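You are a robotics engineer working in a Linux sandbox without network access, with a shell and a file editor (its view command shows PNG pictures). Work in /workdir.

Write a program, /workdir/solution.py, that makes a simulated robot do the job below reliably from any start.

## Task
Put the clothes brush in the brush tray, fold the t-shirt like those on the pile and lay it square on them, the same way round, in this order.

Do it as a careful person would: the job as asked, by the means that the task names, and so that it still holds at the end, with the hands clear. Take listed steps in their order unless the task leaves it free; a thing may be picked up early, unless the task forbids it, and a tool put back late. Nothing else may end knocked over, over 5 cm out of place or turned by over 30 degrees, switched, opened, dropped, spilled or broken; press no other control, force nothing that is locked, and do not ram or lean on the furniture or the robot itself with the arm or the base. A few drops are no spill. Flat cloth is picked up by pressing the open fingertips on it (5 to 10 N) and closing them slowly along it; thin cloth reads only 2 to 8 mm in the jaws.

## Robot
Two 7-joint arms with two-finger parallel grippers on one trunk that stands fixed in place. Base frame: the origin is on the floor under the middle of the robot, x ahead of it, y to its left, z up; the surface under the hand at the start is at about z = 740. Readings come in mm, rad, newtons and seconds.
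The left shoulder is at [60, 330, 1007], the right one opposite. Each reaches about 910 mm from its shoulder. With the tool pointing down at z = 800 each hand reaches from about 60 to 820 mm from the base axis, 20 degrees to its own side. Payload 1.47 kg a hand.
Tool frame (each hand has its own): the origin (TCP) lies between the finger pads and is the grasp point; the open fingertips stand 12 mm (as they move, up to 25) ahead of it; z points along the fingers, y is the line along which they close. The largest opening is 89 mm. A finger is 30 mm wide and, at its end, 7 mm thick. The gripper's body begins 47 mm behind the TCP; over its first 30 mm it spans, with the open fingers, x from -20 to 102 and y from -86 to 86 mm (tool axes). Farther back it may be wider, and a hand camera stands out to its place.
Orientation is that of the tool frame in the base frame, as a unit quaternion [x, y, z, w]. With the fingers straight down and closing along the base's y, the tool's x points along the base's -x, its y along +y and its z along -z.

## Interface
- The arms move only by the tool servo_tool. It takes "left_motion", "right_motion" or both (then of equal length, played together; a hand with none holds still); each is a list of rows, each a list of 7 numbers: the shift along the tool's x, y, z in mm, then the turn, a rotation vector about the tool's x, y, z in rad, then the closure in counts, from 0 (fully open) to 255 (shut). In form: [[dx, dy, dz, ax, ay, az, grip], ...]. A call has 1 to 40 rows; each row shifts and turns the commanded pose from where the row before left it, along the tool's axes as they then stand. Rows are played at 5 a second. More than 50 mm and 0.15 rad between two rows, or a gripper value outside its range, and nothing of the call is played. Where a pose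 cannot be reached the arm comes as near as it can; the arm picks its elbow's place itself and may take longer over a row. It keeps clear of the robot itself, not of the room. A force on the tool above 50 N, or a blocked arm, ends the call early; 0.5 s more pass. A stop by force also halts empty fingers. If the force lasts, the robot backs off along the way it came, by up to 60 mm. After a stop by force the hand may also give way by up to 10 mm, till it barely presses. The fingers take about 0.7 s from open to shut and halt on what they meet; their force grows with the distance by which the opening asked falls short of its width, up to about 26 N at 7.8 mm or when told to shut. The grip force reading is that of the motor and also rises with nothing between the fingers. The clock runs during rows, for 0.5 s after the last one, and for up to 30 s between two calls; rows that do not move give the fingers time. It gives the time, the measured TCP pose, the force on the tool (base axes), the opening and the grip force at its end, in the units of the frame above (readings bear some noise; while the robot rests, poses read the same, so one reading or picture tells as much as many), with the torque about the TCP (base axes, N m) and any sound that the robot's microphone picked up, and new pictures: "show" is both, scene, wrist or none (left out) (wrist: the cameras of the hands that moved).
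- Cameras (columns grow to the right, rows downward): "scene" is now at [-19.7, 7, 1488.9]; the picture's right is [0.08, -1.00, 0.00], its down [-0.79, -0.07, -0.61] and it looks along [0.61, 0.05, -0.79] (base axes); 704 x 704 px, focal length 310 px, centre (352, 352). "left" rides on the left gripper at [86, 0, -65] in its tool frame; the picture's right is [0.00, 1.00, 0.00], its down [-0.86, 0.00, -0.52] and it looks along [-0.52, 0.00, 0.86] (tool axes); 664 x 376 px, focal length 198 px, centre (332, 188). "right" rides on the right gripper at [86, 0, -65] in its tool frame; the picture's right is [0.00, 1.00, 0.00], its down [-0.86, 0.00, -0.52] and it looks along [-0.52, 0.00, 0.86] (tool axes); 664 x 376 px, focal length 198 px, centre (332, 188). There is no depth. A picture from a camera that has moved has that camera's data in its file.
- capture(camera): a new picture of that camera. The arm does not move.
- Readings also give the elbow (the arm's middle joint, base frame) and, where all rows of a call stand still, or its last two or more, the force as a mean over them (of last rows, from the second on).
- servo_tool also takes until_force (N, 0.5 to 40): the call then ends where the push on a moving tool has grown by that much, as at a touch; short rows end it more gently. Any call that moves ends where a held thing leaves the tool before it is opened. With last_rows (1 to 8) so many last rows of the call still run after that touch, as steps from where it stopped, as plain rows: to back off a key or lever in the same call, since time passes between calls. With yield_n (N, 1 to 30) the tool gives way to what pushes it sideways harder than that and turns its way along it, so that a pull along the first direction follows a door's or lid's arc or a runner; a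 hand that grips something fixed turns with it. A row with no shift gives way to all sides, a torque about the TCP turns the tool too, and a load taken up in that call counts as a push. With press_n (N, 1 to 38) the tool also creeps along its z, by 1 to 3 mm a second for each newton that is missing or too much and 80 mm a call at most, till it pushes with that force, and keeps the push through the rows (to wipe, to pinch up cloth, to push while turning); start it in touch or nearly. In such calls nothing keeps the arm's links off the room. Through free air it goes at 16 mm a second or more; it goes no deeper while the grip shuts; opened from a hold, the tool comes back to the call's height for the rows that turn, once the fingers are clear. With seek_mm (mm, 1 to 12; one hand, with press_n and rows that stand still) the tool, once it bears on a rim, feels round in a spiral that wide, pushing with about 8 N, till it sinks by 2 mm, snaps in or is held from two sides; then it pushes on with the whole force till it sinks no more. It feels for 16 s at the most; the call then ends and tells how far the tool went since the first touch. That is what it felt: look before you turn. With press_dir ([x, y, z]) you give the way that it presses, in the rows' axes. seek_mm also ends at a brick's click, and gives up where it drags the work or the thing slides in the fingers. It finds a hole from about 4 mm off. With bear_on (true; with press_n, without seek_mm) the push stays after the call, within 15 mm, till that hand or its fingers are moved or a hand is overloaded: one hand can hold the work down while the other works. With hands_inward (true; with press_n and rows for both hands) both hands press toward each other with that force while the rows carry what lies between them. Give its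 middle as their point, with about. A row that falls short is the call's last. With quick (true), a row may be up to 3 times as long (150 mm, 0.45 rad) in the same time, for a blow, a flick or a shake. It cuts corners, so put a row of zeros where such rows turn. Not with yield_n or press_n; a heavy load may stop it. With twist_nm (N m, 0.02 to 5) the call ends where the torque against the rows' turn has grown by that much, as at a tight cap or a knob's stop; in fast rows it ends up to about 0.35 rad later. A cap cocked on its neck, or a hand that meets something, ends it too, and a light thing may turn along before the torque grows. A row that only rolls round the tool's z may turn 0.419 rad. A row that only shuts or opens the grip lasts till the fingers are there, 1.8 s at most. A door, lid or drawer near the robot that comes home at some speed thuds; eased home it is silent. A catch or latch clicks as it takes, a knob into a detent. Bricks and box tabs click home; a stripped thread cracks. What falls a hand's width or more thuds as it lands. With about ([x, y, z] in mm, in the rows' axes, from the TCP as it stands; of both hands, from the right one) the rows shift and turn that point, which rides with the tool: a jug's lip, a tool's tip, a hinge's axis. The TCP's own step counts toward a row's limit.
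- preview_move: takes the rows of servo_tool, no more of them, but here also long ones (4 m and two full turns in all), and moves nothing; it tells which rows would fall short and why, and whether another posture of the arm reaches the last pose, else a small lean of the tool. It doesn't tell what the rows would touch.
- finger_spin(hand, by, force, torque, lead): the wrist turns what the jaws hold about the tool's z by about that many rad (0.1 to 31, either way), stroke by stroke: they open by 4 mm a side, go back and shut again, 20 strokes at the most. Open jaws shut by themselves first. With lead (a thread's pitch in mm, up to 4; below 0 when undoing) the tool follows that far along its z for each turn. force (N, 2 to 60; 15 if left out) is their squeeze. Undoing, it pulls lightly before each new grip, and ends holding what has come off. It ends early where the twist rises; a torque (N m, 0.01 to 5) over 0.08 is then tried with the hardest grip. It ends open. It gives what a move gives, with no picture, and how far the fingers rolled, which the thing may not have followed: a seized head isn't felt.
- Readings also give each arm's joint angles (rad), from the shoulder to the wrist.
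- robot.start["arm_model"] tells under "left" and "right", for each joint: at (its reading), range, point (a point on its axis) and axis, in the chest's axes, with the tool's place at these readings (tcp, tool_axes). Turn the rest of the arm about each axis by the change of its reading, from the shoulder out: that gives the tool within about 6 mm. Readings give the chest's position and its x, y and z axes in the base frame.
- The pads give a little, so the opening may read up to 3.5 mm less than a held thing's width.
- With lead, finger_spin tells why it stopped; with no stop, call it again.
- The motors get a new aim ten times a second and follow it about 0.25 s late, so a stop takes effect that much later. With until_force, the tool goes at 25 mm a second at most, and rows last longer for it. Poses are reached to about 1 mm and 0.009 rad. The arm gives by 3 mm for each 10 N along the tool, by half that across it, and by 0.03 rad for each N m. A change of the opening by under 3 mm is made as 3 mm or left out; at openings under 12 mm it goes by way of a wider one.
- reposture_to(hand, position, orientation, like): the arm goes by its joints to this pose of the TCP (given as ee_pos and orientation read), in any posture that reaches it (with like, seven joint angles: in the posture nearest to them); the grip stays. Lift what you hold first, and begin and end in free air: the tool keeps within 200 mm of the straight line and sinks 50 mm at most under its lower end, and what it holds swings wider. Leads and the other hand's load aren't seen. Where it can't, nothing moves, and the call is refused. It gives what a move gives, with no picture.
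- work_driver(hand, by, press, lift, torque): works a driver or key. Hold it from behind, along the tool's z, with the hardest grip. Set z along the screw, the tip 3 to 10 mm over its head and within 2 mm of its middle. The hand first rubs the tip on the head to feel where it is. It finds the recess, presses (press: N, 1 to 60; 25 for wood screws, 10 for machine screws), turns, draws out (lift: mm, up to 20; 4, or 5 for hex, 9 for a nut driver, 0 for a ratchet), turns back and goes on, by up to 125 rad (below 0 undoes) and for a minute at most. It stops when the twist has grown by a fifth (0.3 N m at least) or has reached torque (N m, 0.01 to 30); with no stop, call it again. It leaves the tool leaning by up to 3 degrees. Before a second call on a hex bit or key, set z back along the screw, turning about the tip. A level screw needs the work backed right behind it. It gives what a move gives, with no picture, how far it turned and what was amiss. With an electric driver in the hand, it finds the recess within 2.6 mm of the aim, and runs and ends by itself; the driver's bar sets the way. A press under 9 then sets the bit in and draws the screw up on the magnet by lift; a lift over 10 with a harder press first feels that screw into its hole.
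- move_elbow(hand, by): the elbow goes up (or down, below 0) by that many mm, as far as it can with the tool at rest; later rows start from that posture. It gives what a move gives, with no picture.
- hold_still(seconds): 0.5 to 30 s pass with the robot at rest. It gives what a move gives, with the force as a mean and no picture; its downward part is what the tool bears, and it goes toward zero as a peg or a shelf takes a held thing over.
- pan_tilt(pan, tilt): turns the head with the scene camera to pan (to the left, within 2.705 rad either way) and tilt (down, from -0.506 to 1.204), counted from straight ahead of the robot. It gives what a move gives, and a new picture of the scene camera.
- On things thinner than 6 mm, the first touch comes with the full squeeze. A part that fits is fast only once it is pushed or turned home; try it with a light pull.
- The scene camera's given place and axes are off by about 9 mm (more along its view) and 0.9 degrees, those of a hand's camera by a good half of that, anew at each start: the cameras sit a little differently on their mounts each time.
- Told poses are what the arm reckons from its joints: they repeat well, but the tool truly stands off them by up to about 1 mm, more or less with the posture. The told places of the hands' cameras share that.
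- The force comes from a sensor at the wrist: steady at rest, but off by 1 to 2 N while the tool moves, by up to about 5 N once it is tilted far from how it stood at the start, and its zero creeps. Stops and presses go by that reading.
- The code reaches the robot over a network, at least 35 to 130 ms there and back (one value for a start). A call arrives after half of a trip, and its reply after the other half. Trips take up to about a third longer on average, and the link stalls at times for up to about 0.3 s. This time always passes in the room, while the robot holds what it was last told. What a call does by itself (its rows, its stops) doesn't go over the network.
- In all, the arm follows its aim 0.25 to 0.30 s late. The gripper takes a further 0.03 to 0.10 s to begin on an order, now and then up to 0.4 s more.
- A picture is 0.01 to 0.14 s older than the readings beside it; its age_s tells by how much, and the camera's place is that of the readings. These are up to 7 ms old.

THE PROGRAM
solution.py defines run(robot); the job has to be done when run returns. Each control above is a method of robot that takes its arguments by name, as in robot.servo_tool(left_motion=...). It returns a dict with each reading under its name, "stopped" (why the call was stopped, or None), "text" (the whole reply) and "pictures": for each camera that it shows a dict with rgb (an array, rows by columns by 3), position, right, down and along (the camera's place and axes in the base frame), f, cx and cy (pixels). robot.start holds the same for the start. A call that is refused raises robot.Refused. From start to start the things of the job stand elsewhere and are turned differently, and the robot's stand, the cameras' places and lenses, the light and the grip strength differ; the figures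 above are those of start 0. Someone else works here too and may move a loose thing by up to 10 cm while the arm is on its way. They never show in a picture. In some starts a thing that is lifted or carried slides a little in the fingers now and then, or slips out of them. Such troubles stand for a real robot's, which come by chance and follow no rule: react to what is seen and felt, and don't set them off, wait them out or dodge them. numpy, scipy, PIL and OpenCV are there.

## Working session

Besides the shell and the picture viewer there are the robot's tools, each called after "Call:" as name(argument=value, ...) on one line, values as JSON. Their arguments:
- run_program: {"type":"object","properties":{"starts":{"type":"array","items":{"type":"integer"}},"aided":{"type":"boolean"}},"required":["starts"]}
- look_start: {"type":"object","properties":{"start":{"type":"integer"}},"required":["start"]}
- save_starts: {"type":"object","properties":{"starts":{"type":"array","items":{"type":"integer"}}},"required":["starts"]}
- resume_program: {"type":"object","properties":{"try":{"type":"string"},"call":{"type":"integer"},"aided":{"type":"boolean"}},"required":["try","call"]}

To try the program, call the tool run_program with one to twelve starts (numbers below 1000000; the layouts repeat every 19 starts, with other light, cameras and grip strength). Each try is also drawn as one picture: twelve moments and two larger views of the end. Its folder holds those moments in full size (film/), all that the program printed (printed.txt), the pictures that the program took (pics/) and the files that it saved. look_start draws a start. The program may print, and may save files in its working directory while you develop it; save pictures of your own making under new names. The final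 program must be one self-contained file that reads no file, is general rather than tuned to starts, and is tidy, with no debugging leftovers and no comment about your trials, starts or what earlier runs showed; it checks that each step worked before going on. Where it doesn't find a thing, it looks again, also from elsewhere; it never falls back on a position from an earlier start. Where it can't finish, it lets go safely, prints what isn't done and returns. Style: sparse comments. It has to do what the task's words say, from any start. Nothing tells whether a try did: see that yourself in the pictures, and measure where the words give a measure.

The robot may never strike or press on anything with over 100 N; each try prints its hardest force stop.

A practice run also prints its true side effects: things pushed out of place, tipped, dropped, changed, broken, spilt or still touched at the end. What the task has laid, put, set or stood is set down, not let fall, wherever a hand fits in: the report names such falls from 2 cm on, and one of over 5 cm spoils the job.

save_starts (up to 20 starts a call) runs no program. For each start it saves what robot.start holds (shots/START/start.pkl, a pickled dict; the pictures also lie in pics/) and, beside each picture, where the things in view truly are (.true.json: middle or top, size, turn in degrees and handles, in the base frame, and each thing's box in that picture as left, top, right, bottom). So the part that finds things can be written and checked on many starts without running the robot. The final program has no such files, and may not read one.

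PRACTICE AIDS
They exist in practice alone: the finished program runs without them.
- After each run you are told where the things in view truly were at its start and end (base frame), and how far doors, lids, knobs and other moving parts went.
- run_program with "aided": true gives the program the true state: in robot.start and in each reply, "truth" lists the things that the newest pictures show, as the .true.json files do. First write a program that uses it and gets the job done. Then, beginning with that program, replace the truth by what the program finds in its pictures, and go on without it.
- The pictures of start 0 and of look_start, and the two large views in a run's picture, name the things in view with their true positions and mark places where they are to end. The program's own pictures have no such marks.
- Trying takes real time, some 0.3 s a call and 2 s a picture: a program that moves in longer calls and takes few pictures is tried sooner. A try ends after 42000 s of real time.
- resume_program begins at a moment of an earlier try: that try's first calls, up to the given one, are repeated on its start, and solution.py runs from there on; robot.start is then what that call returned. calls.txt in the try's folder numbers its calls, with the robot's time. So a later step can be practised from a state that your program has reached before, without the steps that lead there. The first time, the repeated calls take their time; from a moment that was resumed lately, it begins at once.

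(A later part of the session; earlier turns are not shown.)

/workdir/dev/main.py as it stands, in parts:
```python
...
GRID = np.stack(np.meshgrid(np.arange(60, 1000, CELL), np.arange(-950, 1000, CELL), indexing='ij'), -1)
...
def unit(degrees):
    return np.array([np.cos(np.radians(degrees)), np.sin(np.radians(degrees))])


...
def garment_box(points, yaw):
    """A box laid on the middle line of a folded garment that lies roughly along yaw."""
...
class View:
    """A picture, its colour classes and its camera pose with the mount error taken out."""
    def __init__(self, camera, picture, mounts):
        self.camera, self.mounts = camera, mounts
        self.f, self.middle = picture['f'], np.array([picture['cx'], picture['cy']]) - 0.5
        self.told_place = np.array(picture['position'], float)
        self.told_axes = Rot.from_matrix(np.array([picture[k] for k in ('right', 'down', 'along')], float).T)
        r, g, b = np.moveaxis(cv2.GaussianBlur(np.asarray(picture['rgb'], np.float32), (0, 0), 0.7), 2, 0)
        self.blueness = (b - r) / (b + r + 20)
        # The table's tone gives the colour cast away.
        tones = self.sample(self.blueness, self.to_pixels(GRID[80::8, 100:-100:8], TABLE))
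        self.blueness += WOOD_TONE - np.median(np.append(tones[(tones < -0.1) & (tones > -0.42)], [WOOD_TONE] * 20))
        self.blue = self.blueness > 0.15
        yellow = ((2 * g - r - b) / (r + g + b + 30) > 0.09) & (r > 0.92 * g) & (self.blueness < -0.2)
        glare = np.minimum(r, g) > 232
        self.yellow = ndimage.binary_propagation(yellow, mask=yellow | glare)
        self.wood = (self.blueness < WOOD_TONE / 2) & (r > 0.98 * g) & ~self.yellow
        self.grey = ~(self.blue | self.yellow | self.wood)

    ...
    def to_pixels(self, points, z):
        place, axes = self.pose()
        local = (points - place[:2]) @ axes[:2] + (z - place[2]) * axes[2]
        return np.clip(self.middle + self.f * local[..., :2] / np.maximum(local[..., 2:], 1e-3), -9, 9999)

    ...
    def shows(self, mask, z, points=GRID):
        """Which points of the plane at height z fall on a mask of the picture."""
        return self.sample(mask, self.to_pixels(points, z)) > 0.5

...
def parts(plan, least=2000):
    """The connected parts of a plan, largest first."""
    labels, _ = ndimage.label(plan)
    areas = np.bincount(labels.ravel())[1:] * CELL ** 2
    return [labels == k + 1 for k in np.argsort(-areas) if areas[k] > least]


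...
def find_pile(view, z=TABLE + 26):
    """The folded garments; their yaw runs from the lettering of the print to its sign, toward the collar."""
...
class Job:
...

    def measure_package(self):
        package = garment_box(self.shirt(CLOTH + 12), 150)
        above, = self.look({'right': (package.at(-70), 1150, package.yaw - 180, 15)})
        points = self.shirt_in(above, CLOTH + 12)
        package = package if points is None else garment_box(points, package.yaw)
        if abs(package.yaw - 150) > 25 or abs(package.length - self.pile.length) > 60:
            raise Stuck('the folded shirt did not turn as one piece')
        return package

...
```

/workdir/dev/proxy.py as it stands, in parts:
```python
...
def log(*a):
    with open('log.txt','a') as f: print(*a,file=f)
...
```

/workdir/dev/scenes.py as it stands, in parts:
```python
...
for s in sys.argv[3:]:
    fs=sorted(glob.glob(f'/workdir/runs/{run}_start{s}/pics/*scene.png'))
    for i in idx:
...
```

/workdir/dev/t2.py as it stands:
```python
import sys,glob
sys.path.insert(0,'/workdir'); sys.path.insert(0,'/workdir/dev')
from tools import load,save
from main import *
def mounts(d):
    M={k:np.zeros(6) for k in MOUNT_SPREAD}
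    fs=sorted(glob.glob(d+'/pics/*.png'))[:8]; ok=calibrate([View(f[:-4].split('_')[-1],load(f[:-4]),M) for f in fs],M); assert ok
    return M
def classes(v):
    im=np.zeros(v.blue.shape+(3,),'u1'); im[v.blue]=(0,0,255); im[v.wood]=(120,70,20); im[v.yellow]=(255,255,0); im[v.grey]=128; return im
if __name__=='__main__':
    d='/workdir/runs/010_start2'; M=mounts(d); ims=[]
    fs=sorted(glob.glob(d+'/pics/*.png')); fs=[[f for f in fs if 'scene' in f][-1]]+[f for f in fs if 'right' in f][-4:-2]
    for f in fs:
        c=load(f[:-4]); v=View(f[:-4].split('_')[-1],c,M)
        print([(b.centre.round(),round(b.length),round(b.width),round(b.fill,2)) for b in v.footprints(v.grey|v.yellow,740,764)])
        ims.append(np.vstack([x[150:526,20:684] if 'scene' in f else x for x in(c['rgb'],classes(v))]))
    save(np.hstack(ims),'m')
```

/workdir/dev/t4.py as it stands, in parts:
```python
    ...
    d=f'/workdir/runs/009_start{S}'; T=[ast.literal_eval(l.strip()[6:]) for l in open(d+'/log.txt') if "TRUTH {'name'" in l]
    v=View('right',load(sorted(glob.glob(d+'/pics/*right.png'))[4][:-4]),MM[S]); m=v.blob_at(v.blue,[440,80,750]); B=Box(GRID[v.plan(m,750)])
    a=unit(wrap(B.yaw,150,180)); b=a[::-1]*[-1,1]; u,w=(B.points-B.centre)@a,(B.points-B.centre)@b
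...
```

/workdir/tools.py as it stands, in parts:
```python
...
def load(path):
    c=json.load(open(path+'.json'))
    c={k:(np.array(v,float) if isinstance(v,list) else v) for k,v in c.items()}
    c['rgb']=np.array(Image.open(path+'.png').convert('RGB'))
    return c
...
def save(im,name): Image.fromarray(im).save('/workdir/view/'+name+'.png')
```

View /workdir/view/m.png

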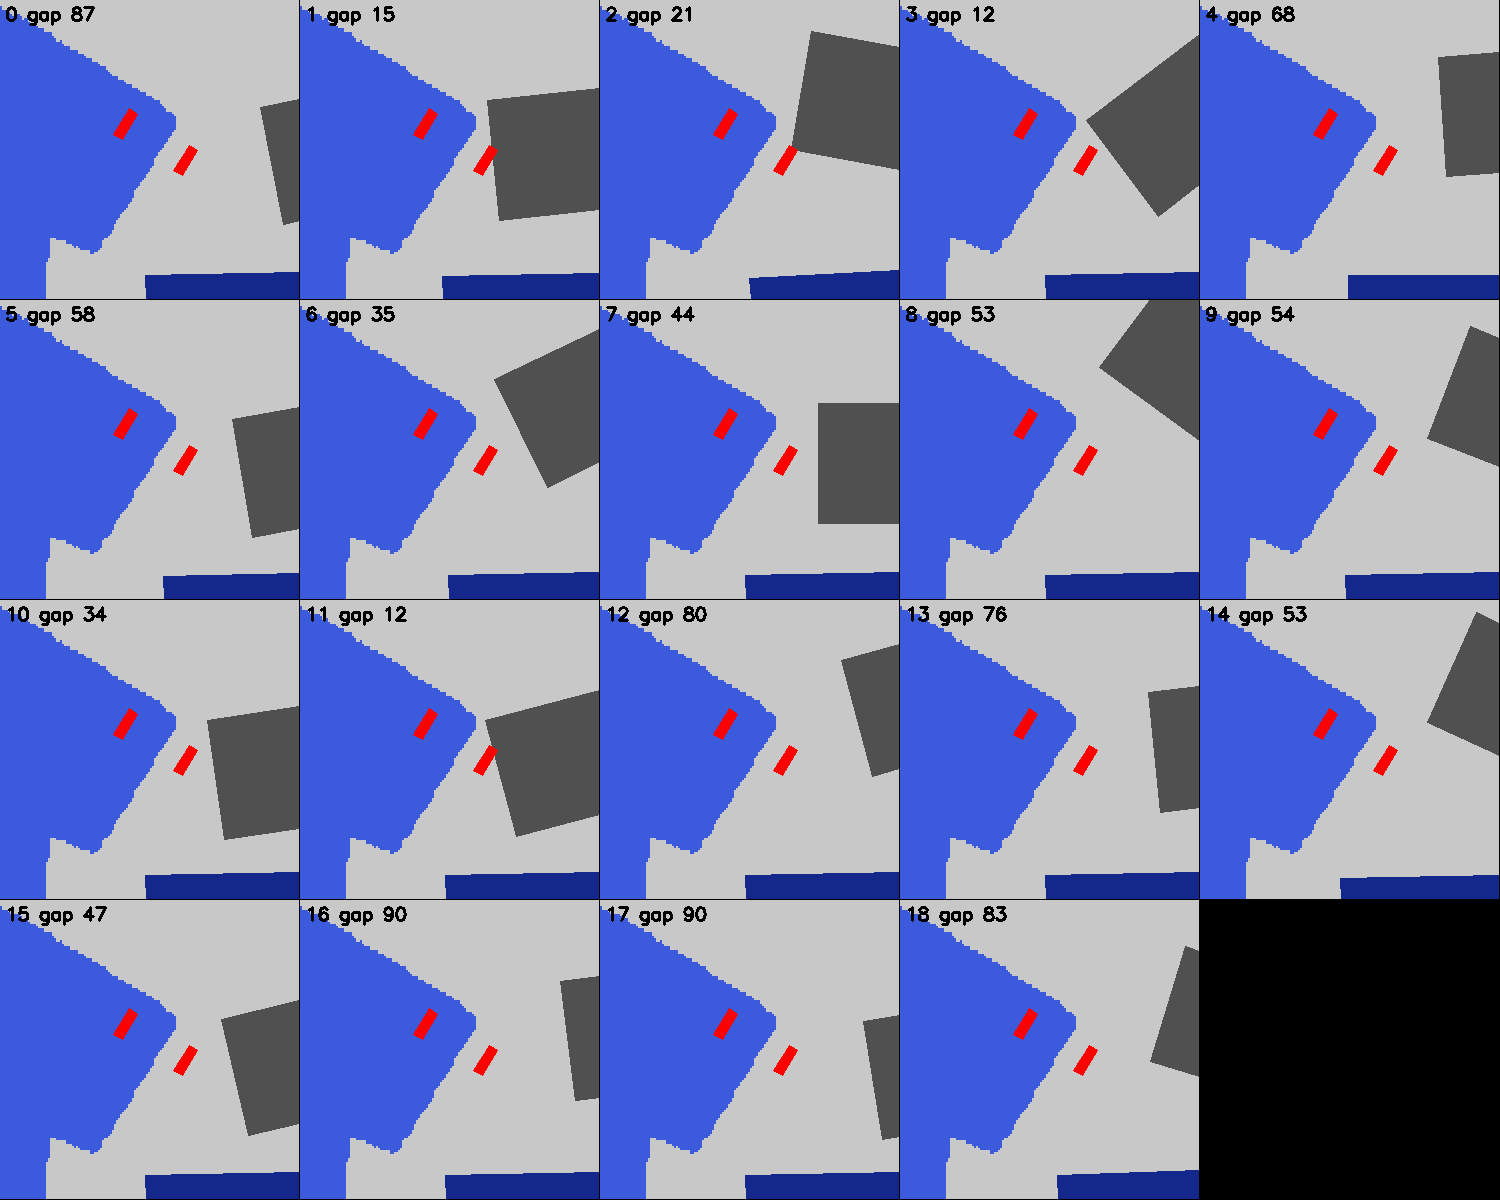

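```bash
cd /workdir; ls runs | tr '\n' ' '; echo; for s in 0 1 2 3 4 5 6 7 8 10 14 16; do echo "== $s"; awk '/pinch<fold_side/{getline; print}' runs/012_start$s/log.txt | grep -E "right p=\[(1|2)[0-9][0-9]|left p=\[[5-7]" | head -3 | cut -c1-170; done; grep -n "q=" runs/009_start6/log.txt | sed -n 1,40p | cut -c1-220
```

```text
002_start0 003_start0 004_start0 004_start14 005_start0 005_start1 005_start10 005_start11 005_start13 005_start15 005_start18 005_start2 005_start3 005_start4 005_start7 005_start8 006_start0 006_start1 006_start2 006_start3 006_start4 007_start0 007_start1 007_start10 007_start11 007_start13 007_start15 007_start18 007_start2 007_start3 007_start4 007_start7 007_start8 008_start0 008_start1 008_start12 008_start14 008_start18 008_start2 008_start3 008_start4 008_start5 008_start6 008_start7 008_start9 009_start0 009_start1 009_start12 009_start14 009_start18 009_start2 009_start3 009_start4 009_start5 009_start6 009_start7 009_start9 010_start0 010_start1 010_start10 010_start14 010_start18 010_start2 010_start3 010_start4 010_start5 010_start6 010_start7 010_start8 012_start0 012_start1 012_start10 012_start14 012_start16 012_start2 012_start3 012_start4 012_start5 012_start6 012_start7 012_start8 
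== 0
    left p=[701.9, 384.9, 810.5] F=[0.0, 0.2, -0.1] w=59.9 q=[0.35, 0.71, -0.49, 1.65, 0.32, 0.68, 0.29] el=[281.0, 277.0, 1199.0]
    right p=[229.9, 273.0, 807.8] F=[0.1, 0.0, -0.4] w=58.9 q=[0.88, 0.79, 0.55, 1.49, -0.46, 1.0, 1.56] el=[190.0, -128.0, 1182.0]
    left p=[699.7, 388.7, 765.9] F=[0.3, -0.2, 2.1] w=59.9 q=[0.31, 0.78, -0.44, 1.67, 0.37, 0.58, 0.26] el=[295.0, 279.0, 1182.0] 
== 1
    left p=[688.9, 384.5, 808.4] F=[0.4, -0.1, 0.0] w=60.4 q=[0.32, 0.66, -0.44, 1.72, 0.27, 0.65, 0.32] el=[274.0, 283.0, 1209.0]
    right p=[218.6, 273.9, 806.6] F=[0.1, 0.2, 0.0] w=61.6 q=[0.96, 0.76, 0.48, 1.5, -0.39, 0.98, 1.54] el=[177.0, -123.0, 1187.0]
    left p=[688.9, 385.8, 766.0] F=[1.0, -0.3, 1.3] w=60.4 q=[0.29, 0.74, -0.4, 1.73, 0.3, 0.55, 0.31] el=[289.0, 283.0, 1191.0] 
== 2
    left p=[579.6, 470.5, 810.2] F=[0.0, -0.1, 0.1] w=59.5 q=[0.28, 0.4, -0.52, 2.14, 0.21, 0.47, 0.32] el=[217.0, 312.0, 1259.0]
    right p=[185.1, 235.9, 818.3] F=[0.7, 0.1, -0.4] w=58.8 q=[0.88, 0.61, 0.56, 1.74, -0.39, 0.9, 1.39] el=[170.0, -154.0, 1221.0]
== 3
    left p=[698.4, 413.2, 810.7] F=[-0.2, 0.0, 0.1] w=59.5 q=[0.44, 0.77, -0.67, 1.65, 0.54, 0.72, 0.11] el=[285.0, 260.0, 1189.0]
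    right p=[238.6, 269.4, 816.5] F=[-0.1, -0.4, -0.1] w=59.2 q=[0.88, 0.76, 0.53, 1.49, -0.43, 1.0, 1.52] el=[189.0, -131.0, 1188.0]
== 4
    left p=[691.3, 385.8, 810.0] F=[0.0, 0.2, 0.0] w=60.5 q=[0.43, 0.71, -0.58, 1.7, 0.41, 0.67, 0.24] el=[276.0, 264.0, 1201.0]
    right p=[228.4, 274.3, 807.2] F=[0.0, -0.2, -0.1] w=59.9 q=[0.91, 0.78, 0.52, 1.48, -0.44, 1.0, 1.55] el=[186.0, -125.0, 1182.0]
    left p=[690.9, 387.6, 765.4] F=[-0.1, 0.6, 1.9] w=60.5 q=[0.4, 0.79, -0.55, 1.7, 0.48, 0.6, 0.21] el=[291.0, 261.0, 1181.0] 
== 5
    left p=[694.4, 379.6, 810.3] F=[0.0, 0.4, 0.0] w=60.5 q=[0.25, 0.65, -0.35, 1.7, 0.18, 0.65, 0.4] el=[275.0, 295.0, 1210.0]
    right p=[228.5, 273.0, 809.2] F=[0.5, -0.2, -0.1] w=61.6 q=[0.92, 0.77, 0.5, 1.5, -0.4, 0.98, 1.54] el=[182.0, -126.0, 1186.0]
    left p=[692.7, 381.8, 765.9] F=[0.0, 0.1, 0.3] w=60.5 q=[0.22, 0.73, -0.32, 1.71, 0.2, 0.56, 0.39] el=[290.0, 295.0, 1192.0] 
== 6
    left p=[670.7, 402.4, 810.6] F=[0.2, -0.1, 0.2] w=60.0 q=[0.21, 0.58, -0.34, 1.81, 0.15, 0.6, 0.39] el=[262.0, 305.0, 1224.0]
    right p=[211.4, 251.5, 815.0] F=[0.0, -0.6, -0.6] w=60.0 q=[0.84, 0.7, 0.59, 1.63, -0.45, 0.96, 1.55] el=[186.0, -145.0, 1203.0]
== 7
    left p=[698.3, 382.0, 811.1] F=[-0.3, 0.0, -0.9] w=60.5 q=[0.12, 0.64, -0.21, 1.68, 0.04, 0.64, 0.49] el=[276.0, 315.0, 1211.0]
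    right p=[232.1, 273.8, 805.8] F=[-0.1, 0.1, 0.0] w=59.8 q=[0.93, 0.78, 0.49, 1.48, -0.41, 0.99, 1.52] el=[183.0, -124.0, 1184.0]
    left p=[695.4, 384.9, 765.7] F=[0.1, -0.4, 0.8] w=60.5 q=[0.11, 0.72, -0.2, 1.7, 0.05, 0.55, 0.48] el=[291.0, 316.0, 1194.0] 
== 8
    left p=[698.7, 380.8, 812.1] F=[-0.5, 0.2, -0.4] w=60.5 q=[0.37, 0.7, -0.51, 1.67, 0.35, 0.67, 0.29] el=[278.0, 273.0, 1202.0]
    right p=[228.8, 274.2, 808.5] F=[-0.2, -0.1, -0.1] w=60.5 q=[0.97, 0.75, 0.43, 1.5, -0.35, 0.96, 1.5] el=[174.0, -124.0, 1189.0]
    left p=[695.8, 386.5, 765.7] F=[-0.8, 0.1, 0.1] w=60.5 q=[0.33, 0.77, -0.46, 1.69, 0.38, 0.58, 0.26] el=[293.0, 275.0, 1184.0] 
== 10
    left p=[705.5, 371.5, 809.2] F=[0.2, -0.5, 0.0] w=60.4 q=[0.42, 0.74, -0.56, 1.63, 0.43, 0.7, 0.22] el=[282.0, 262.0, 1193.0]
    right p=[233.1, 269.2, 808.5] F=[0.2, 0.0, -0.1] w=58.8 q=[0.92, 0.76, 0.49, 1.51, -0.39, 0.98, 1.52] el=[184.0, -128.0, 1188.0]
    left p=[702.6, 378.2, 766.0] F=[0.0, 0.1, 0.6] w=60.4 q=[0.39, 0.82, -0.53, 1.65, 0.46, 0.62, 0.22] el=[296.0, 261.0, 1175.0] 
== 14
    left p=[697.7, 413.7, 809.1] F=[0.1, -0.2, -0.6] w=60.5 q=[0.24, 0.69, -0.42, 1.66, 0.26, 0.66, 0.3] el=[282.0, 297.0, 1203.0]
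    right p=[227.9, 307.1, 809.1] F=[0.2, 0.2, 0.2] w=59.2 q=[0.9, 0.93, 0.64, 1.28, -0.55, 1.11, 1.59] el=[196.0, -106.0, 1149.0]
    left p=[694.8, 418.0, 766.2] F=[0.2, 0.0, 0.2] w=60.5 q=[0.26, 0.77, -0.44, 1.68, 0.35, 0.58, 0.24] el=[296.0, 291.0, 1184.0] 
== 16
    left p=[695.2, 382.7, 811.9] F=[0.5, 0.2, -0.1] w=60.4 q=[0.34, 0.68, -0.46, 1.69, 0.3, 0.66, 0.29] el=[276.0, 280.0, 1206.0]
    right p=[227.7, 275.1, 808.7] F=[0.3, -0.5, 0.0] w=59.2 q=[0.92, 0.77, 0.5, 1.49, -0.41, 0.99, 1.53] el=[183.0, -125.0, 1185.0]
    left p=[693.4, 389.9, 766.4] F=[0.5, 0.1, 1.8] w=60.4 q=[0.3, 0.75, -0.42, 1.7, 0.34, 0.56, 0.26] el=[292.0, 282.0, 1188.0] 
```

```bash
cd /workdir; cat dev/kin.py; for s in 0 1 3 4 5 6 7 8 10 14 16; do echo "== $s"; grep "TRUTH {'name': 'blue" runs/012_start$s/log.txt | uniq | tail -5 | sed "s/'name': 'blue t-shirt', //; s/\.0//g" | cut -c10-330; done
```

```text
import numpy as np, pickle
from scipy.spatial.transform import Rotation as Rot
D=pickle.load(open('/workdir/shots/0/start.pkl','rb'))
class Arm:
    def __init__(s,hand):
        m=D['arm_model'][hand]; s.q0=np.array(m['at']); s.rng=np.array(m['range'])
        s.pt=np.array(m['point'])+[0,0,1007]; s.ax=np.array(m['axis']); s.ax/=np.linalg.norm(s.ax,axis=1)[:,None]
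        s.tcp=np.array(m['tcp'])+[0,0,1007]; s.R0=np.array(m['tool_axes']).T
    def fk(s,q):
        R=np.eye(3); t=np.zeros(3); P=[];A=[]
        for i in range(7):
            p=R@s.pt[i]+t; a=R@s.ax[i]; P.append(p);A.append(a)
            Q=Rot.from_rotvec(a*(q[i]-s.q0[i])).as_matrix()
            R=Q@R; t=Q@(t-p)+p
        return R@s.tcp+t,R@s.R0,np.array(P),np.array(A)
    def ik(s,p,R,q=None,it=100):
        q=s.q0.copy() if q is None else q.copy()
        for _ in range(it):
            pp,RR,P,A=s.fk(q)
            e=np.r_[(p-pp)/300,Rot.from_matrix(R@RR.T).as_rotvec()]
            if np.abs(e).max()<1e-3: break
            J=np.r_[np.cross(A,pp-P).T/300,A.T]
            dq=J.T@np.linalg.solve(J@J.T+2e-3*np.eye(6),e)
            q=np.clip(q+dq*min(1,.3/np.abs(dq).max()),s.rng[:,0]+.03,s.rng[:,1]-.03)
        return q,np.linalg.norm(e[:3])*300+np.linalg.norm(e[3:])*300
ARM={h:Arm(h) for h in('left','right')}
DOWN=np.diag([1.,-1,-1])
def pose(yaw=0,lean=0,toward=0):
    t=np.radians(toward)
    return Rot.from_rotvec(np.radians(lean)*np.array([np.sin(t),-np.cos(t),0])).as_matrix()@Rot.from_euler('z',yaw,degrees=True).as_matrix()@DOWN
== 0
 {'centre': [565, 70, 742], 'corners': [[198, -179, 742], [738, -302, 742], [738, 442, 742], [198, 319, 742]], 'top_z': 746, 'own_corners': [[198, -179, 742], [198, 319, 742], [748, 432, 741], [747, -292, 741]], 'lies_open': 1, 'neck': [878, 70, 742]}
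 {'centre': [562, 77, 744], 'corners': [[196, -102, 753], [860, -109, 744], [736, 401, 742], [196, 280, 742]], 'top_z': 768, 'own_corners': [[206, -3, 759], [196, 280, 742], [745, 391, 741], [747, 97, 759]], 'lies_open': 0.79, 'neck': [873, 28, 742]}
 {'centre': [561, 32, 746], 'corners': [[192, -93, 752], [858, -105, 745], [861, 165, 752], [195, 162, 744]], 'top_z': 771, 'own_corners': [[203, 4, 759], [202, 45, 758], [750, -44, 754], [745, 99, 753]], 'lies_open': 0.52, 'neck': [871, 32, 742]}
 {'centre': [525, 34, 752], 'corners': [[370, -99, 766], [693, -100, 746], [697, 170, 751], [369, 160, 758]], 'top_z': 781, 'own_corners': [[673, -9, 746], [645, 137, 749], [589, -38, 751], [582, 104, 750]], 'lies_open': 0.28, 'neck': [707, 36, 742]}
 {'centre': [451, 76, 751], 'corners': [[519, -111, 758], [655, 106, 762], [377, 278, 748], [233, 50, 750]], 'top_z': 781, 'own_corners': [[347, 189, 746], [296, 49, 749], [434, 170, 751], [364, 46, 746]], 'lies_open': 0.28, 'neck': [295, 168, 742]}
== 1
 {'centre': [565, 120, 742], 'corners': [[198, -129, 742], [738, -252, 742], [738, 492, 742], [198, 369, 742]], 'top_z': 746, 'own_corners': [[198, -129, 742], [198, 369, 742], [748, 482, 741], [747, -242, 741]], 'lies_open': 1, 'neck': [878, 120, 742]}
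 {'centre': [558, 73, 744], 'corners': [[192, -102, 755], [848, -118, 750], [731, 398, 742], [190, 276, 742]], 'top_z': 761, 'own_corners': [[206, -1, 758], [190, 276, 742], [740, 388, 741], [744, 90, 745]], 'lies_open': 0.79, 'neck': [868, 26, 742]}
 {'centre': [556, 29, 748], 'corners': [[188, -93, 755], [854, -111, 743], [867, 139, 747], [191, 158, 742]], 'top_z': 811, 'own_corners': [[203, 4, 759], [197, 54, 759], [742, -28, 757], [744, 90, 745]], 'lies_open': 0.53, 'neck': [868, 26, 742]}
 {'centre': [581, 33, 754], 'corners': [[753, -118, 750], [769, 160, 752], [440, 182, 768], [407, -91, 749]], 'top_z': 801, 'own_corners': [[691, -19, 775], [684, 112, 770], [657, -28, 757], [656, 91, 745]], 'lies_open': 0.29, 'neck': [776, 26, 741]}
 {'centre': [458, 74, 754], 'corners': [[499, -121, 770], [668, 87, 745], [419, 293, 742], [233, 107, 747]], 'top_z': 804, 'own_corners': [[398, 167, 773], [327, 56, 767], [426, 153, 764], [360, 74, 745]], 'lies_open': 0.29, 'neck': [316, 202, 741]}
== 3
 {'centre': [565, 220, 742], 'corners': [[198, -29, 742], [738, -152, 742], [738, 592, 742], [198, 469, 742]], 'top_z': 746, 'own_corners': [[198, -29, 742], [198, 469, 742], [748, 582, 741], [747, -142, 741]], 'lies_open': 1, 'neck': [878, 220, 742]}
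 {'centre': [565, 220, 742], 'corners': [[198, -29, 742], [738, -152, 742], [738, 592, 742], [198, 469, 742]], 'top_z': 746, 'own_corners': [[198, -29, 742], [198, 469, 742], [748, 582, 741], [748, -142, 741]], 'lies_open': 1, 'neck': [878, 220, 742]}
 {'centre': [561, 104, 744], 'corners': [[196, -76, 751], [852, -90, 746], [734, 432, 742], [193, 308, 742]], 'top_z': 775, 'own_corners': [[206, 25, 759], [193, 308, 742], [744, 422, 741], [753, 114, 753]], 'lies_open': 0.81, 'neck': [870, 58, 742]}
== 4
 {'centre': [565, 70, 742], 'corners': [[198, -179, 742], [738, -302, 742], [738, 442, 742], [198, 319, 742]], 'top_z': 746, 'own_corners': [[198, -179, 742], [198, 319, 742], [748, 432, 741], [747, -292, 741]], 'lies_open': 1, 'neck': [878, 70, 742]}
 {'centre': [562, 76, 744], 'corners': [[196, -103, 752], [859, -109, 743], [734, 402, 742], [196, 279, 742]], 'top_z': 767, 'own_corners': [[207, -3, 759], [196, 279, 742], [743, 392, 741], [746, 91, 757]], 'lies_open': 0.79, 'neck': [871, 29, 742]}
 {'centre': [560, 31, 746], 'corners': [[192, -95, 752], [858, -105, 744], [864, 159, 745], [193, 160, 742]], 'top_z': 775, 'own_corners': [[204, 3, 759], [200, 47, 758], [741, -40, 756], [745, 95, 752]], 'lies_open': 0.53, 'neck': [869, 33, 742]}
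 {'centre': [525, 27, 751], 'corners': [[373, -110, 766], [694, -108, 743], [700, 155, 744], [370, 163, 752]], 'top_z': 780, 'own_corners': [[681, -16, 746], [642, 144, 751], [582, -41, 753], [583, 92, 750]], 'lies_open': 0.28, 'neck': [706, 30, 742]}
 {'centre': [452, 74, 751], 'corners': [[514, -122, 751], [653, 107, 768], [379, 277, 744], [235, 57, 744]], 'top_z': 777, 'own_corners': [[342, 192, 745], [291, 35, 750], [439, 161, 752], [366, 48, 747]], 'lies_open': 0.28, 'neck': [297, 166, 742]}
== 5
 {'centre': [565, 170, 742], 'corners': [[198, -79, 742], [738, -202, 742], [738, 542, 742], [198, 419, 742]], 'top_z': 746, 'own_corners': [[198, -79, 742], [198, 419, 742], [748, 532, 741], [748, -192, 741]], 'lies_open': 1, 'neck': [878, 170, 742]}
 {'centre': [562, 71, 744], 'corners': [[195, -105, 753], [859, -116, 745], [737, 394, 742], [197, 276, 742]], 'top_z': 768, 'own_corners': [[206, -4, 759], [197, 276, 742], [746, 385, 741], [741, 87, 767]], 'lies_open': 0.8, 'neck': [872, 21, 742]}
 {'centre': [560, 27, 747], 'corners': [[192, -98, 753], [858, -113, 745], [864, 147, 752], [196, 158, 742]], 'top_z': 778, 'own_corners': [[204, 1, 759], [202, 52, 760], [735, -34, 749], [734, 85, 753]], 'lies_open': 0.53, 'neck': [870, 25, 742]}
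 {'centre': [524, 21, 752], 'corners': [[371, -115, 743], [695, -115, 744], [702, 144, 751], [372, 159, 751]], 'top_z': 784, 'own_corners': [[673, -15, 746], [651, 87, 748], [575, -36, 749], [573, 82, 748]], 'lies_open': 0.28, 'neck': [708, 22, 742]}
 {'centre': [452, 71, 751], 'corners': [[512, -126, 750], [656, 101, 741], [379, 278, 745], [235, 61, 753]], 'top_z': 777, 'own_corners': [[343, 181, 746], [308, 81, 747], [438, 147, 749], [377, 45, 747]], 'lies_open': 0.28, 'neck': [295, 168, 742]}
== 6
 {'centre': [565, 120, 742], 'corners': [[198, -129, 742], [738, -252, 742], [738, 492, 742], [198, 369, 742]], 'top_z': 746, 'own_corners': [[198, -129, 742], [198, 369, 742], [748, 482, 741], [747, -242, 741]], 'lies_open': 1, 'neck': [878, 120, 742]}
 {'centre': [548, 78, 745], 'corners': [[191, -105, 753], [845, -107, 745], [706, 422, 742], [175, 274, 731]], 'top_z': 781, 'own_corners': [[210, -5, 758], [175, 274, 731], [715, 413, 741], [734, 29, 763]], 'lies_open': 0.83, 'neck': [860, 56, 742]}
== 7
 {'centre': [565, 70, 742], 'corners': [[198, -179, 742], [738, -302, 742], [738, 442, 742], [198, 319, 742]], 'top_z': 746, 'own_corners': [[198, -179, 742], [198, 319, 742], [748, 432, 741], [748, -292, 741]], 'lies_open': 1, 'neck': [878, 70, 742]}
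 {'centre': [563, 75, 744], 'corners': [[196, -100, 754], [861, -112, 744], [738, 399, 742], [198, 280, 742]], 'top_z': 762, 'own_corners': [[208, 0, 758], [198, 280, 742], [747, 389, 741], [745, 94, 757]], 'lies_open': 0.8, 'neck': [874, 26, 742]}
 {'centre': [561, 32, 746], 'corners': [[193, -92, 753], [858, -107, 744], [861, 168, 747], [196, 163, 744]], 'top_z': 763, 'own_corners': [[206, 6, 758], [203, 47, 758], [748, -43, 755], [743, 98, 753]], 'lies_open': 0.53, 'neck': [871, 31, 742]}
 {'centre': [524, 32, 751], 'corners': [[367, -103, 764], [693, -104, 743], [696, 170, 746], [371, 170, 752]], 'top_z': 776, 'own_corners': [[676, -4, 746], [632, 136, 749], [585, -41, 750], [579, 100, 751]], 'lies_open': 0.28, 'neck': [706, 33, 742]}
 {'centre': [451, 74, 750], 'corners': [[509, -123, 752], [658, 104, 759], [380, 278, 745], [232, 48, 745]], 'top_z': 775, 'own_corners': [[342, 184, 745], [305, 39, 750], [437, 168, 749], [366, 46, 748]], 'lies_open': 0.28, 'neck': [297, 168, 742]}
== 8
 {'centre': [565, 170, 742], 'corners': [[198, -79, 742], [738, -202, 742], [739, 542, 742], [198, 419, 742]], 'top_z': 746, 'own_corners': [[198, -79, 742], [198, 419, 742], [748, 532, 741], [747, -192, 741]], 'lies_open': 1, 'neck': [878, 170, 742]}
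 {'centre': [562, 72, 744], 'corners': [[196, -108, 749], [859, -113, 742], [737, 399, 742], [195, 277, 742]], 'top_z': 765, 'own_corners': [[206, -9, 759], [195, 277, 742], [746, 389, 741], [749, 89, 754]], 'lies_open': 0.79, 'neck': [872, 25, 742]}
 {'centre': [561, 30, 746], 'corners': [[192, -101, 749], [858, -111, 743], [862, 165, 746], [195, 158, 742]], 'top_z': 770, 'own_corners': [[203, -2, 759], [203, 55, 759], [745, -34, 754], [748, 92, 750]], 'lies_open': 0.55, 'neck': [870, 27, 742]}
 {'centre': [521, 28, 750], 'corners': [[364, -108, 745], [692, -108, 743], [696, 166, 745], [365, 169, 750]], 'top_z': 776, 'own_corners': [[674, -16, 749], [670, 68, 748], [581, -34, 750], [583, 92, 748]], 'lies_open': 0.28, 'neck': [704, 28, 742]}
 {'centre': [452, 75, 750], 'corners': [[516, -125, 750], [657, 110, 741], [384, 281, 753], [231, 46, 746]], 'top_z': 774, 'own_corners': [[344, 191, 749], [305, 115, 746], [432, 159, 750], [365, 52, 745]], 'lies_open': 0.29, 'neck': [295, 168, 742]}
== 10
 {'centre': [565, 120, 742], 'corners': [[198, -129, 742], [738, -252, 742], [738, 492, 742], [198, 369, 742]], 'top_z': 746, 'own_corners': [[198, -129, 742], [198, 369, 742], [748, 482, 741], [747, -242, 741]], 'lies_open': 1, 'neck': [878, 120, 742]}
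 {'centre': [563, 68, 744], 'corners': [[197, -106, 755], [858, -121, 748], [739, 389, 742], [199, 272, 742]], 'top_z': 767, 'own_corners': [[206, -3, 759], [199, 272, 742], [748, 379, 741], [748, 93, 760]], 'lies_open': 0.79, 'neck': [873, 15, 742]}
 {'centre': [561, 26, 746], 'corners': [[193, -97, 755], [858, -115, 748], [862, 158, 745], [197, 152, 755]], 'top_z': 780, 'own_corners': [[203, 3, 759], [204, 50, 759], [744, -25, 759], [744, 96, 753]], 'lies_open': 0.53, 'neck': [871, 21, 742]}
 {'centre': [528, 23, 751], 'corners': [[370, -113, 748], [691, -118, 747], [700, 155, 745], [370, 161, 753]], 'top_z': 781, 'own_corners': [[677, -12, 745], [658, 101, 749], [583, -26, 749], [583, 94, 752]], 'lies_open': 0.28, 'neck': [707, 18, 742]}
 {'centre': [455, 74, 750], 'corners': [[517, -126, 753], [663, 105, 748], [391, 281, 748], [238, 54, 747]], 'top_z': 779, 'own_corners': [[347, 184, 744], [303, 76, 749], [434, 146, 749], [369, 42, 748]], 'lies_open': 0.28, 'neck': [306, 174, 742]}
== 14
 {'centre': [565, 220, 742], 'corners': [[198, -29, 742], [738, -152, 742], [739, 592, 742], [198, 469, 742]], 'top_z': 746, 'own_corners': [[198, -29, 742], [198, 469, 742], [748, 582, 741], [747, -142, 741]], 'lies_open': 1, 'neck': [878, 220, 742]}
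 {'centre': [562, 107, 744], 'corners': [[196, -70, 753], [857, -81, 744], [739, 431, 742], [196, 311, 742]], 'top_z': 764, 'own_corners': [[208, 30, 759], [196, 311, 742], [748, 421, 741], [748, 130, 755]], 'lies_open': 0.8, 'neck': [871, 56, 742]}
 {'centre': [560, 64, 746], 'corners': [[192, -62, 753], [856, -76, 745], [861, 196, 750], [195, 194, 742]], 'top_z': 782, 'own_corners': [[205, 37, 758], [203, 81, 759], [752, 10, 751], [748, 135, 749]], 'lies_open': 0.53, 'neck': [869, 61, 742]}
 {'centre': [529, 60, 751], 'corners': [[376, -80, 746], [701, -73, 744], [697, 198, 748], [370, 193, 753]], 'top_z': 783, 'own_corners': [[683, 20, 745], [676, 101, 744], [596, 9, 749], [587, 134, 746]], 'lies_open': 0.28, 'neck': [710, 65, 742]}
 {'centre': [448, 129, 750], 'corners': [[512, -67, 751], [650, 166, 757], [374, 332, 745], [233, 101, 747]], 'top_z': 782, 'own_corners': [[340, 243, 745], [305, 172, 745], [419, 208, 749], [359, 98, 746]], 'lies_open': 0.28, 'neck': [294, 220, 742]}
== 16
 {'centre': [565, 170, 742], 'corners': [[198, -79, 742], [738, -202, 742], [738, 542, 742], [198, 419, 742]], 'top_z': 746, 'own_corners': [[198, -79, 742], [198, 419, 742], [748, 532, 741], [748, -192, 741]], 'lies_open': 1, 'neck': [878, 170, 742]}
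 {'centre': [560, 73, 744], 'corners': [[196, -107, 751], [858, -110, 742], [732, 401, 742], [192, 276, 742]], 'top_z': 777, 'own_corners': [[206, -7, 759], [192, 276, 742], [741, 392, 741], [749, 82, 749]], 'lies_open': 0.79, 'neck': [869, 28, 742]}
 {'centre': [559, 30, 747], 'corners': [[193, -100, 751], [858, -105, 743], [863, 159, 743], [192, 158, 755]], 'top_z': 778, 'own_corners': [[204, -1, 759], [199, 56, 760], [742, -45, 753], [748, 86, 747]], 'lies_open': 0.54, 'neck': [868, 33, 742]}
 {'centre': [523, 26, 751], 'corners': [[367, -110, 748], [693, -106, 743], [698, 157, 743], [366, 165, 751]], 'top_z': 778, 'own_corners': [[676, -12, 746], [652, 126, 749], [579, -47, 750], [584, 84, 745]], 'lies_open': 0.28, 'neck': [704, 31, 742]}
 {'centre': [448, 74, 750], 'corners': [[510, -125, 755], [651, 105, 743], [374, 275, 743], [229, 54, 743]], 'top_z': 775, 'own_corners': [[338, 186, 746], [285, 57, 749], [439, 164, 749], [364, 55, 745]], 'lies_open': 0.28, 'neck': [292, 164, 742]}
```

```bash
cd /workdir; cat dev/t4.py | head -30; cat > dev/final.py <<'E'
import sys,glob,os
sys.path.insert(0,'/workdir'); sys.path.insert(0,'/workdir/dev')
from t2 import *
def rect(v,rgb,c,yaw,z,L=480,W=400,s=1.0):
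    u=np.arange(L/2,-L/2,-s); w=np.arange(W/2,-W/2,-s)
    P=c+u[:,None,None]*unit(yaw)+w[None,:,None]*unit(yaw+90)
    px=v.to_pixels(P,z).astype('f4')
    return cv2.remap(rgb,px[...,0],px[...,1],cv2.INTER_CUBIC)
if __name__=='__main__':
    run=sys.argv[1]; tiles=[]
    for s in sys.argv[2:]:
        d=f'/workdir/runs/{run}_start{s}'; M=mounts(d)
        fs=sorted(glob.glob(d+'/pics/*right.png'))[1:]
        cands=[f for f in fs if load(f[:-4])['position'][2]>1170 and load(f[:-4])['position'][1]<-200]
        c0,c1=load(cands[0][:-4]),load(cands[-1][:-4])
        v0,v1=View('right',c0,M),View('right',c1,M)
        p=find_pile(v0,766)
        im=rect(v1,c1['rgb'],p.centre,p.yaw,float(os.environ.get('z',790)))
        for m,col in((0,(255,0,0)),(15,(255,255,0))):
            cv2.rectangle(im,(int(200-p.width/2-m),int(240-p.length/2-m)),(int(200+p.width/2+m),int(240+p.length/2+m)),col,1)
        cv2.putText(im,f'{s} {p.length:.0f}x{p.width:.0f} {p.centre.round()}',(5,15),0,.5,(255,255,255),1)
        tiles.append(im)
    n=4
    while len(tiles)%n: tiles.append(tiles[0]*0)
    save(np.vstack([np.hstack(tiles[i:i+n]) for i in range(0,len(tiles),n)]),'m')
E
python dev/final.py 012 0 4 5 14 7 10 8 16
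```

```text
from tcal import *
import os,ast
MM=pickle.load(open('/workdir/dev/m008.pkl','rb'))
def rect(v,c,ang,z,U=(-260,260),W=(-200,200)):
    a,b=unit(ang),unit(ang+90)
    uu,vv=np.meshgrid(np.arange(U[1],U[0],-1.),np.arange(W[1],W[0],-1.),indexing='ij')
    px=v.to_pixels(np.dstack([c+uu[...,None]*a+vv[...,None]*b,np.full(uu.shape,z)])).astype('f4')
    im=cv2.remap(v.rgb,px,None,cv2.INTER_CUBIC); return np.clip(im*(190/np.percentile(im[...,2],80)),0,255).astype('u1')
if __name__=='__main__':
  ims=[];ims2=[]
  for S in (0,4,3,7,2,1):
    d=f'/workdir/runs/009_start{S}'; T=[ast.literal_eval(l.strip()[6:]) for l in open(d+'/log.txt') if "TRUTH {'name'" in l]
    v=View('right',load(sorted(glob.glob(d+'/pics/*right.png'))[4][:-4]),MM[S]); m=v.blob_at(v.blue,[440,80,750]); B=Box(GRID[v.plan(m,750)])
    a=unit(wrap(B.yaw,150,180)); b=a[::-1]*[-1,1]; u,w=(B.points-B.centre)@a,(B.points-B.centre)@b
    print(S,B.centre,'%.1f L %.0f W %.0f'%(bearing(a),B.length,B.width),'fold',*['%.0f'%u[abs(w-k)<5].min() for k in(-115,0,115)],'neck %.0f'%u[abs(w)<10].max(),'widths',*['%.0f/%.0f'%(w[abs(u-k)<5].min(),w[abs(u-k)<5].max()) for k in(-160,0,120)], 'truth neck %.0f'%((T[-5]['neck'][:2]-B.centre)@a),T[-5]['top_z'])
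    im=rect(v,B.centre,bearing(a),750,(-210,210),(-165,165)); cv2.rectangle(im,(165-141,210-181),(165+141,210+181),(255,0,0),1); ims.append(im)
    v=View('right',load(sorted(glob.glob(d+'/pics/*right.png'))[-1][:-4]),MM[S]); t=T[-1]; c=np.array(t['corners'])[:,:2].mean(0)+[12,0]
    im=rect(v,c,0,790,(-210,210),(-165,165)); cv2.rectangle(im,(165-141,210-181),(165+141,210+181),(255,0,0),1); ims2.append(im)
  save(np.vstack([np.hstack(ims),np.hstack(ims2)]),'m')
```

View /workdir/view/m.png

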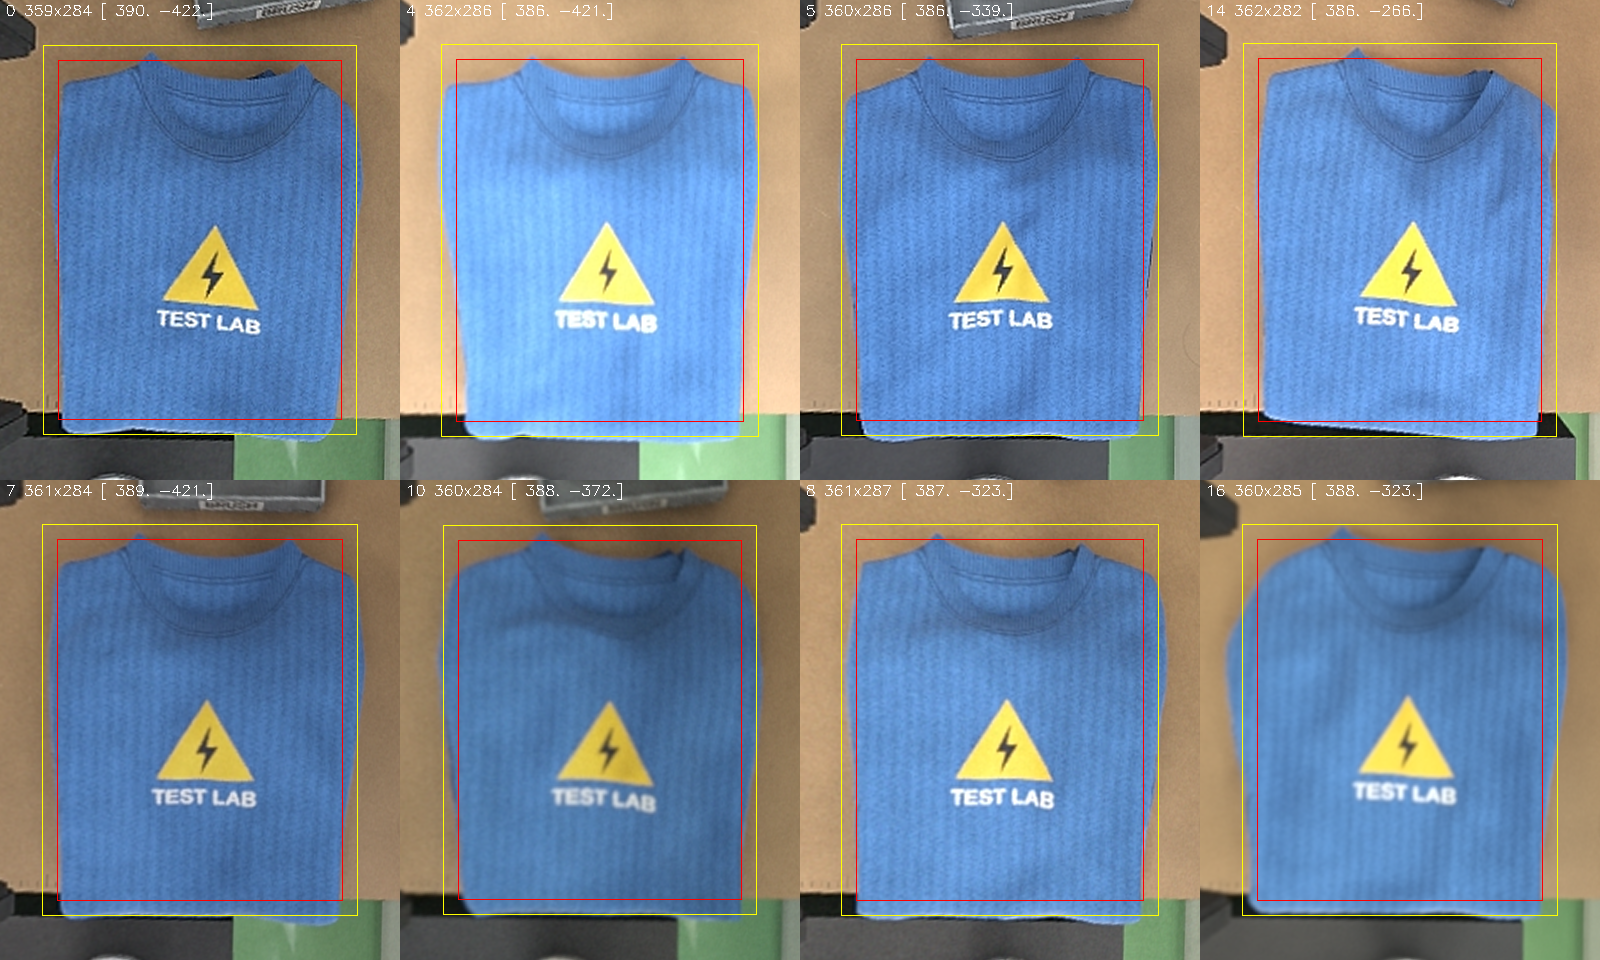

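```bash
cd /workdir; ls runs/012_start16 runs/012_start16/film; ls runs/012_start16/pics | tail -8; cat runs/012_start16/printed.txt; tail -5 runs/012_start16/calls.txt | cut -c1-300
```

```text
runs/012_start16:
calls.txt
film
film.png
log.txt
pics
printed.txt
solution.py

runs/012_start16/film:
00_0s.png
01_17s.png
02_41s.png
03_53s.png
04_75s.png
05_79s.png
06_130s.png
07_164s.png
08_186s.png
09_201s.png
10_257s.png
11_308s.png
144_right.json
144_right.png
148_left.json
148_left.png
149_right.json
149_right.png
164_right.json
164_right.png
Edges beyond those of the pile (collar, fold, left, right): 7, 19, 25, 22 mm
Stopped: the shirt lies off the edges of the pile. Not done: lay the shirt on the pile.
139 300.9 s reposture_to
140 304.3 s servo_tool
141 304.4 s capture
142 306.9 s servo_tool
143 307.8 s servo_tool
```

View /workdir/runs/012_start16/film.png

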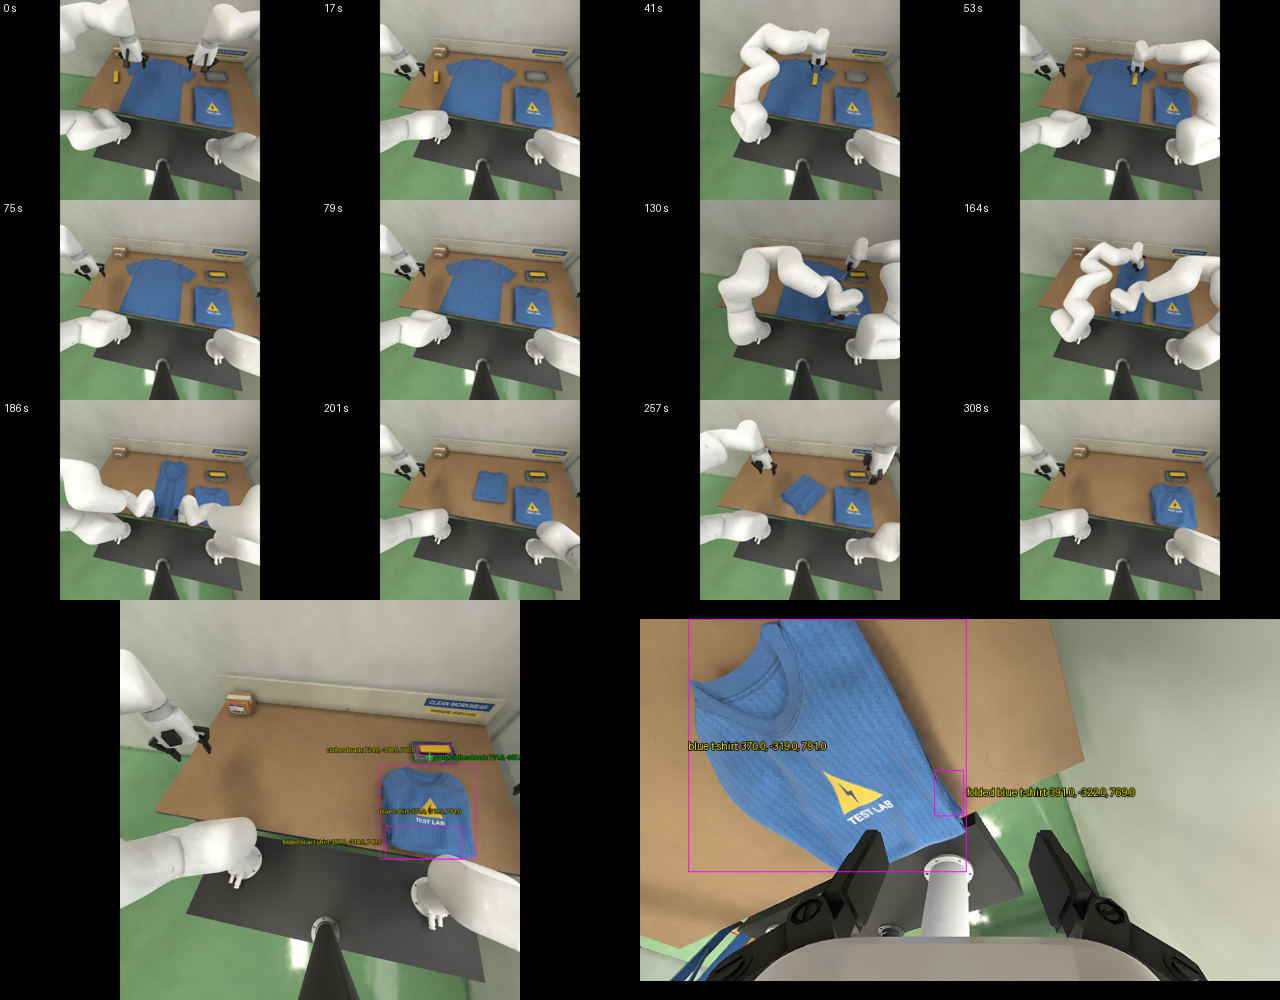

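```bash
cd /workdir; cat > dev/inter.py <<'E'
from final import *
import re
def named(d):
    """picture files keyed by the program stage, from the log order"""
    caps=[l for l in open(d+'/log.txt') if ' capture ' in l]
    fs=sorted(glob.glob(d+'/pics/*.png'))[3:]
    assert len(caps)==len(fs),(len(caps),len(fs))
    return list(zip([c.split('capture')[1].strip() for c in caps],fs))
def bright(im): return np.clip((im.astype('f4')-30)*(230/(np.percentile(im[...,2],85)-30)),0,255).astype('u1')
if __name__=='__main__':
    run=sys.argv[1]; cols=[]
    for s in sys.argv[2:]:
        d=f'/workdir/runs/{run}_start{s}'; M=mounts(d); N=named(d)
        sh=[f for n,f in N if n.startswith('scene') and 'shirt' in n.split('<')[2:3]]
        strip,pack=sh[-3],sh[-2]
        above=[f for n,f in N if 'measure_package' in n and n.startswith('right')][-1]
        col=[]
        for f,cam,z,L,yaw in((strip,'scene',745,740,0),(pack,'scene',750,420,0),(above,'right',754,420,150)):
            c=load(f[:-4]); v=View(cam,c,M); pts=GRID[parts(v.shows(v.blue,z)&(GRID[...,1]>-135),50000)[0]]; b=garment_box(pts,yaw)
            im=bright(rect(v,c['rgb'],b.centre,b.yaw,z,L,340,1.0))
            for x in(170-142,170+142): cv2.line(im,(x,0),(x,L),(255,0,0),1)
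            cv2.putText(im,f'{s} {b.length:.0f}x{b.width:.0f}',(5,15),0,.5,(255,255,255),1); col.append(im)
        cols.append(np.vstack(col))
    save(np.hstack(cols),'m')
E
cd dev; python inter.py 012 0 4 5 14
```

```text
(no output)
```

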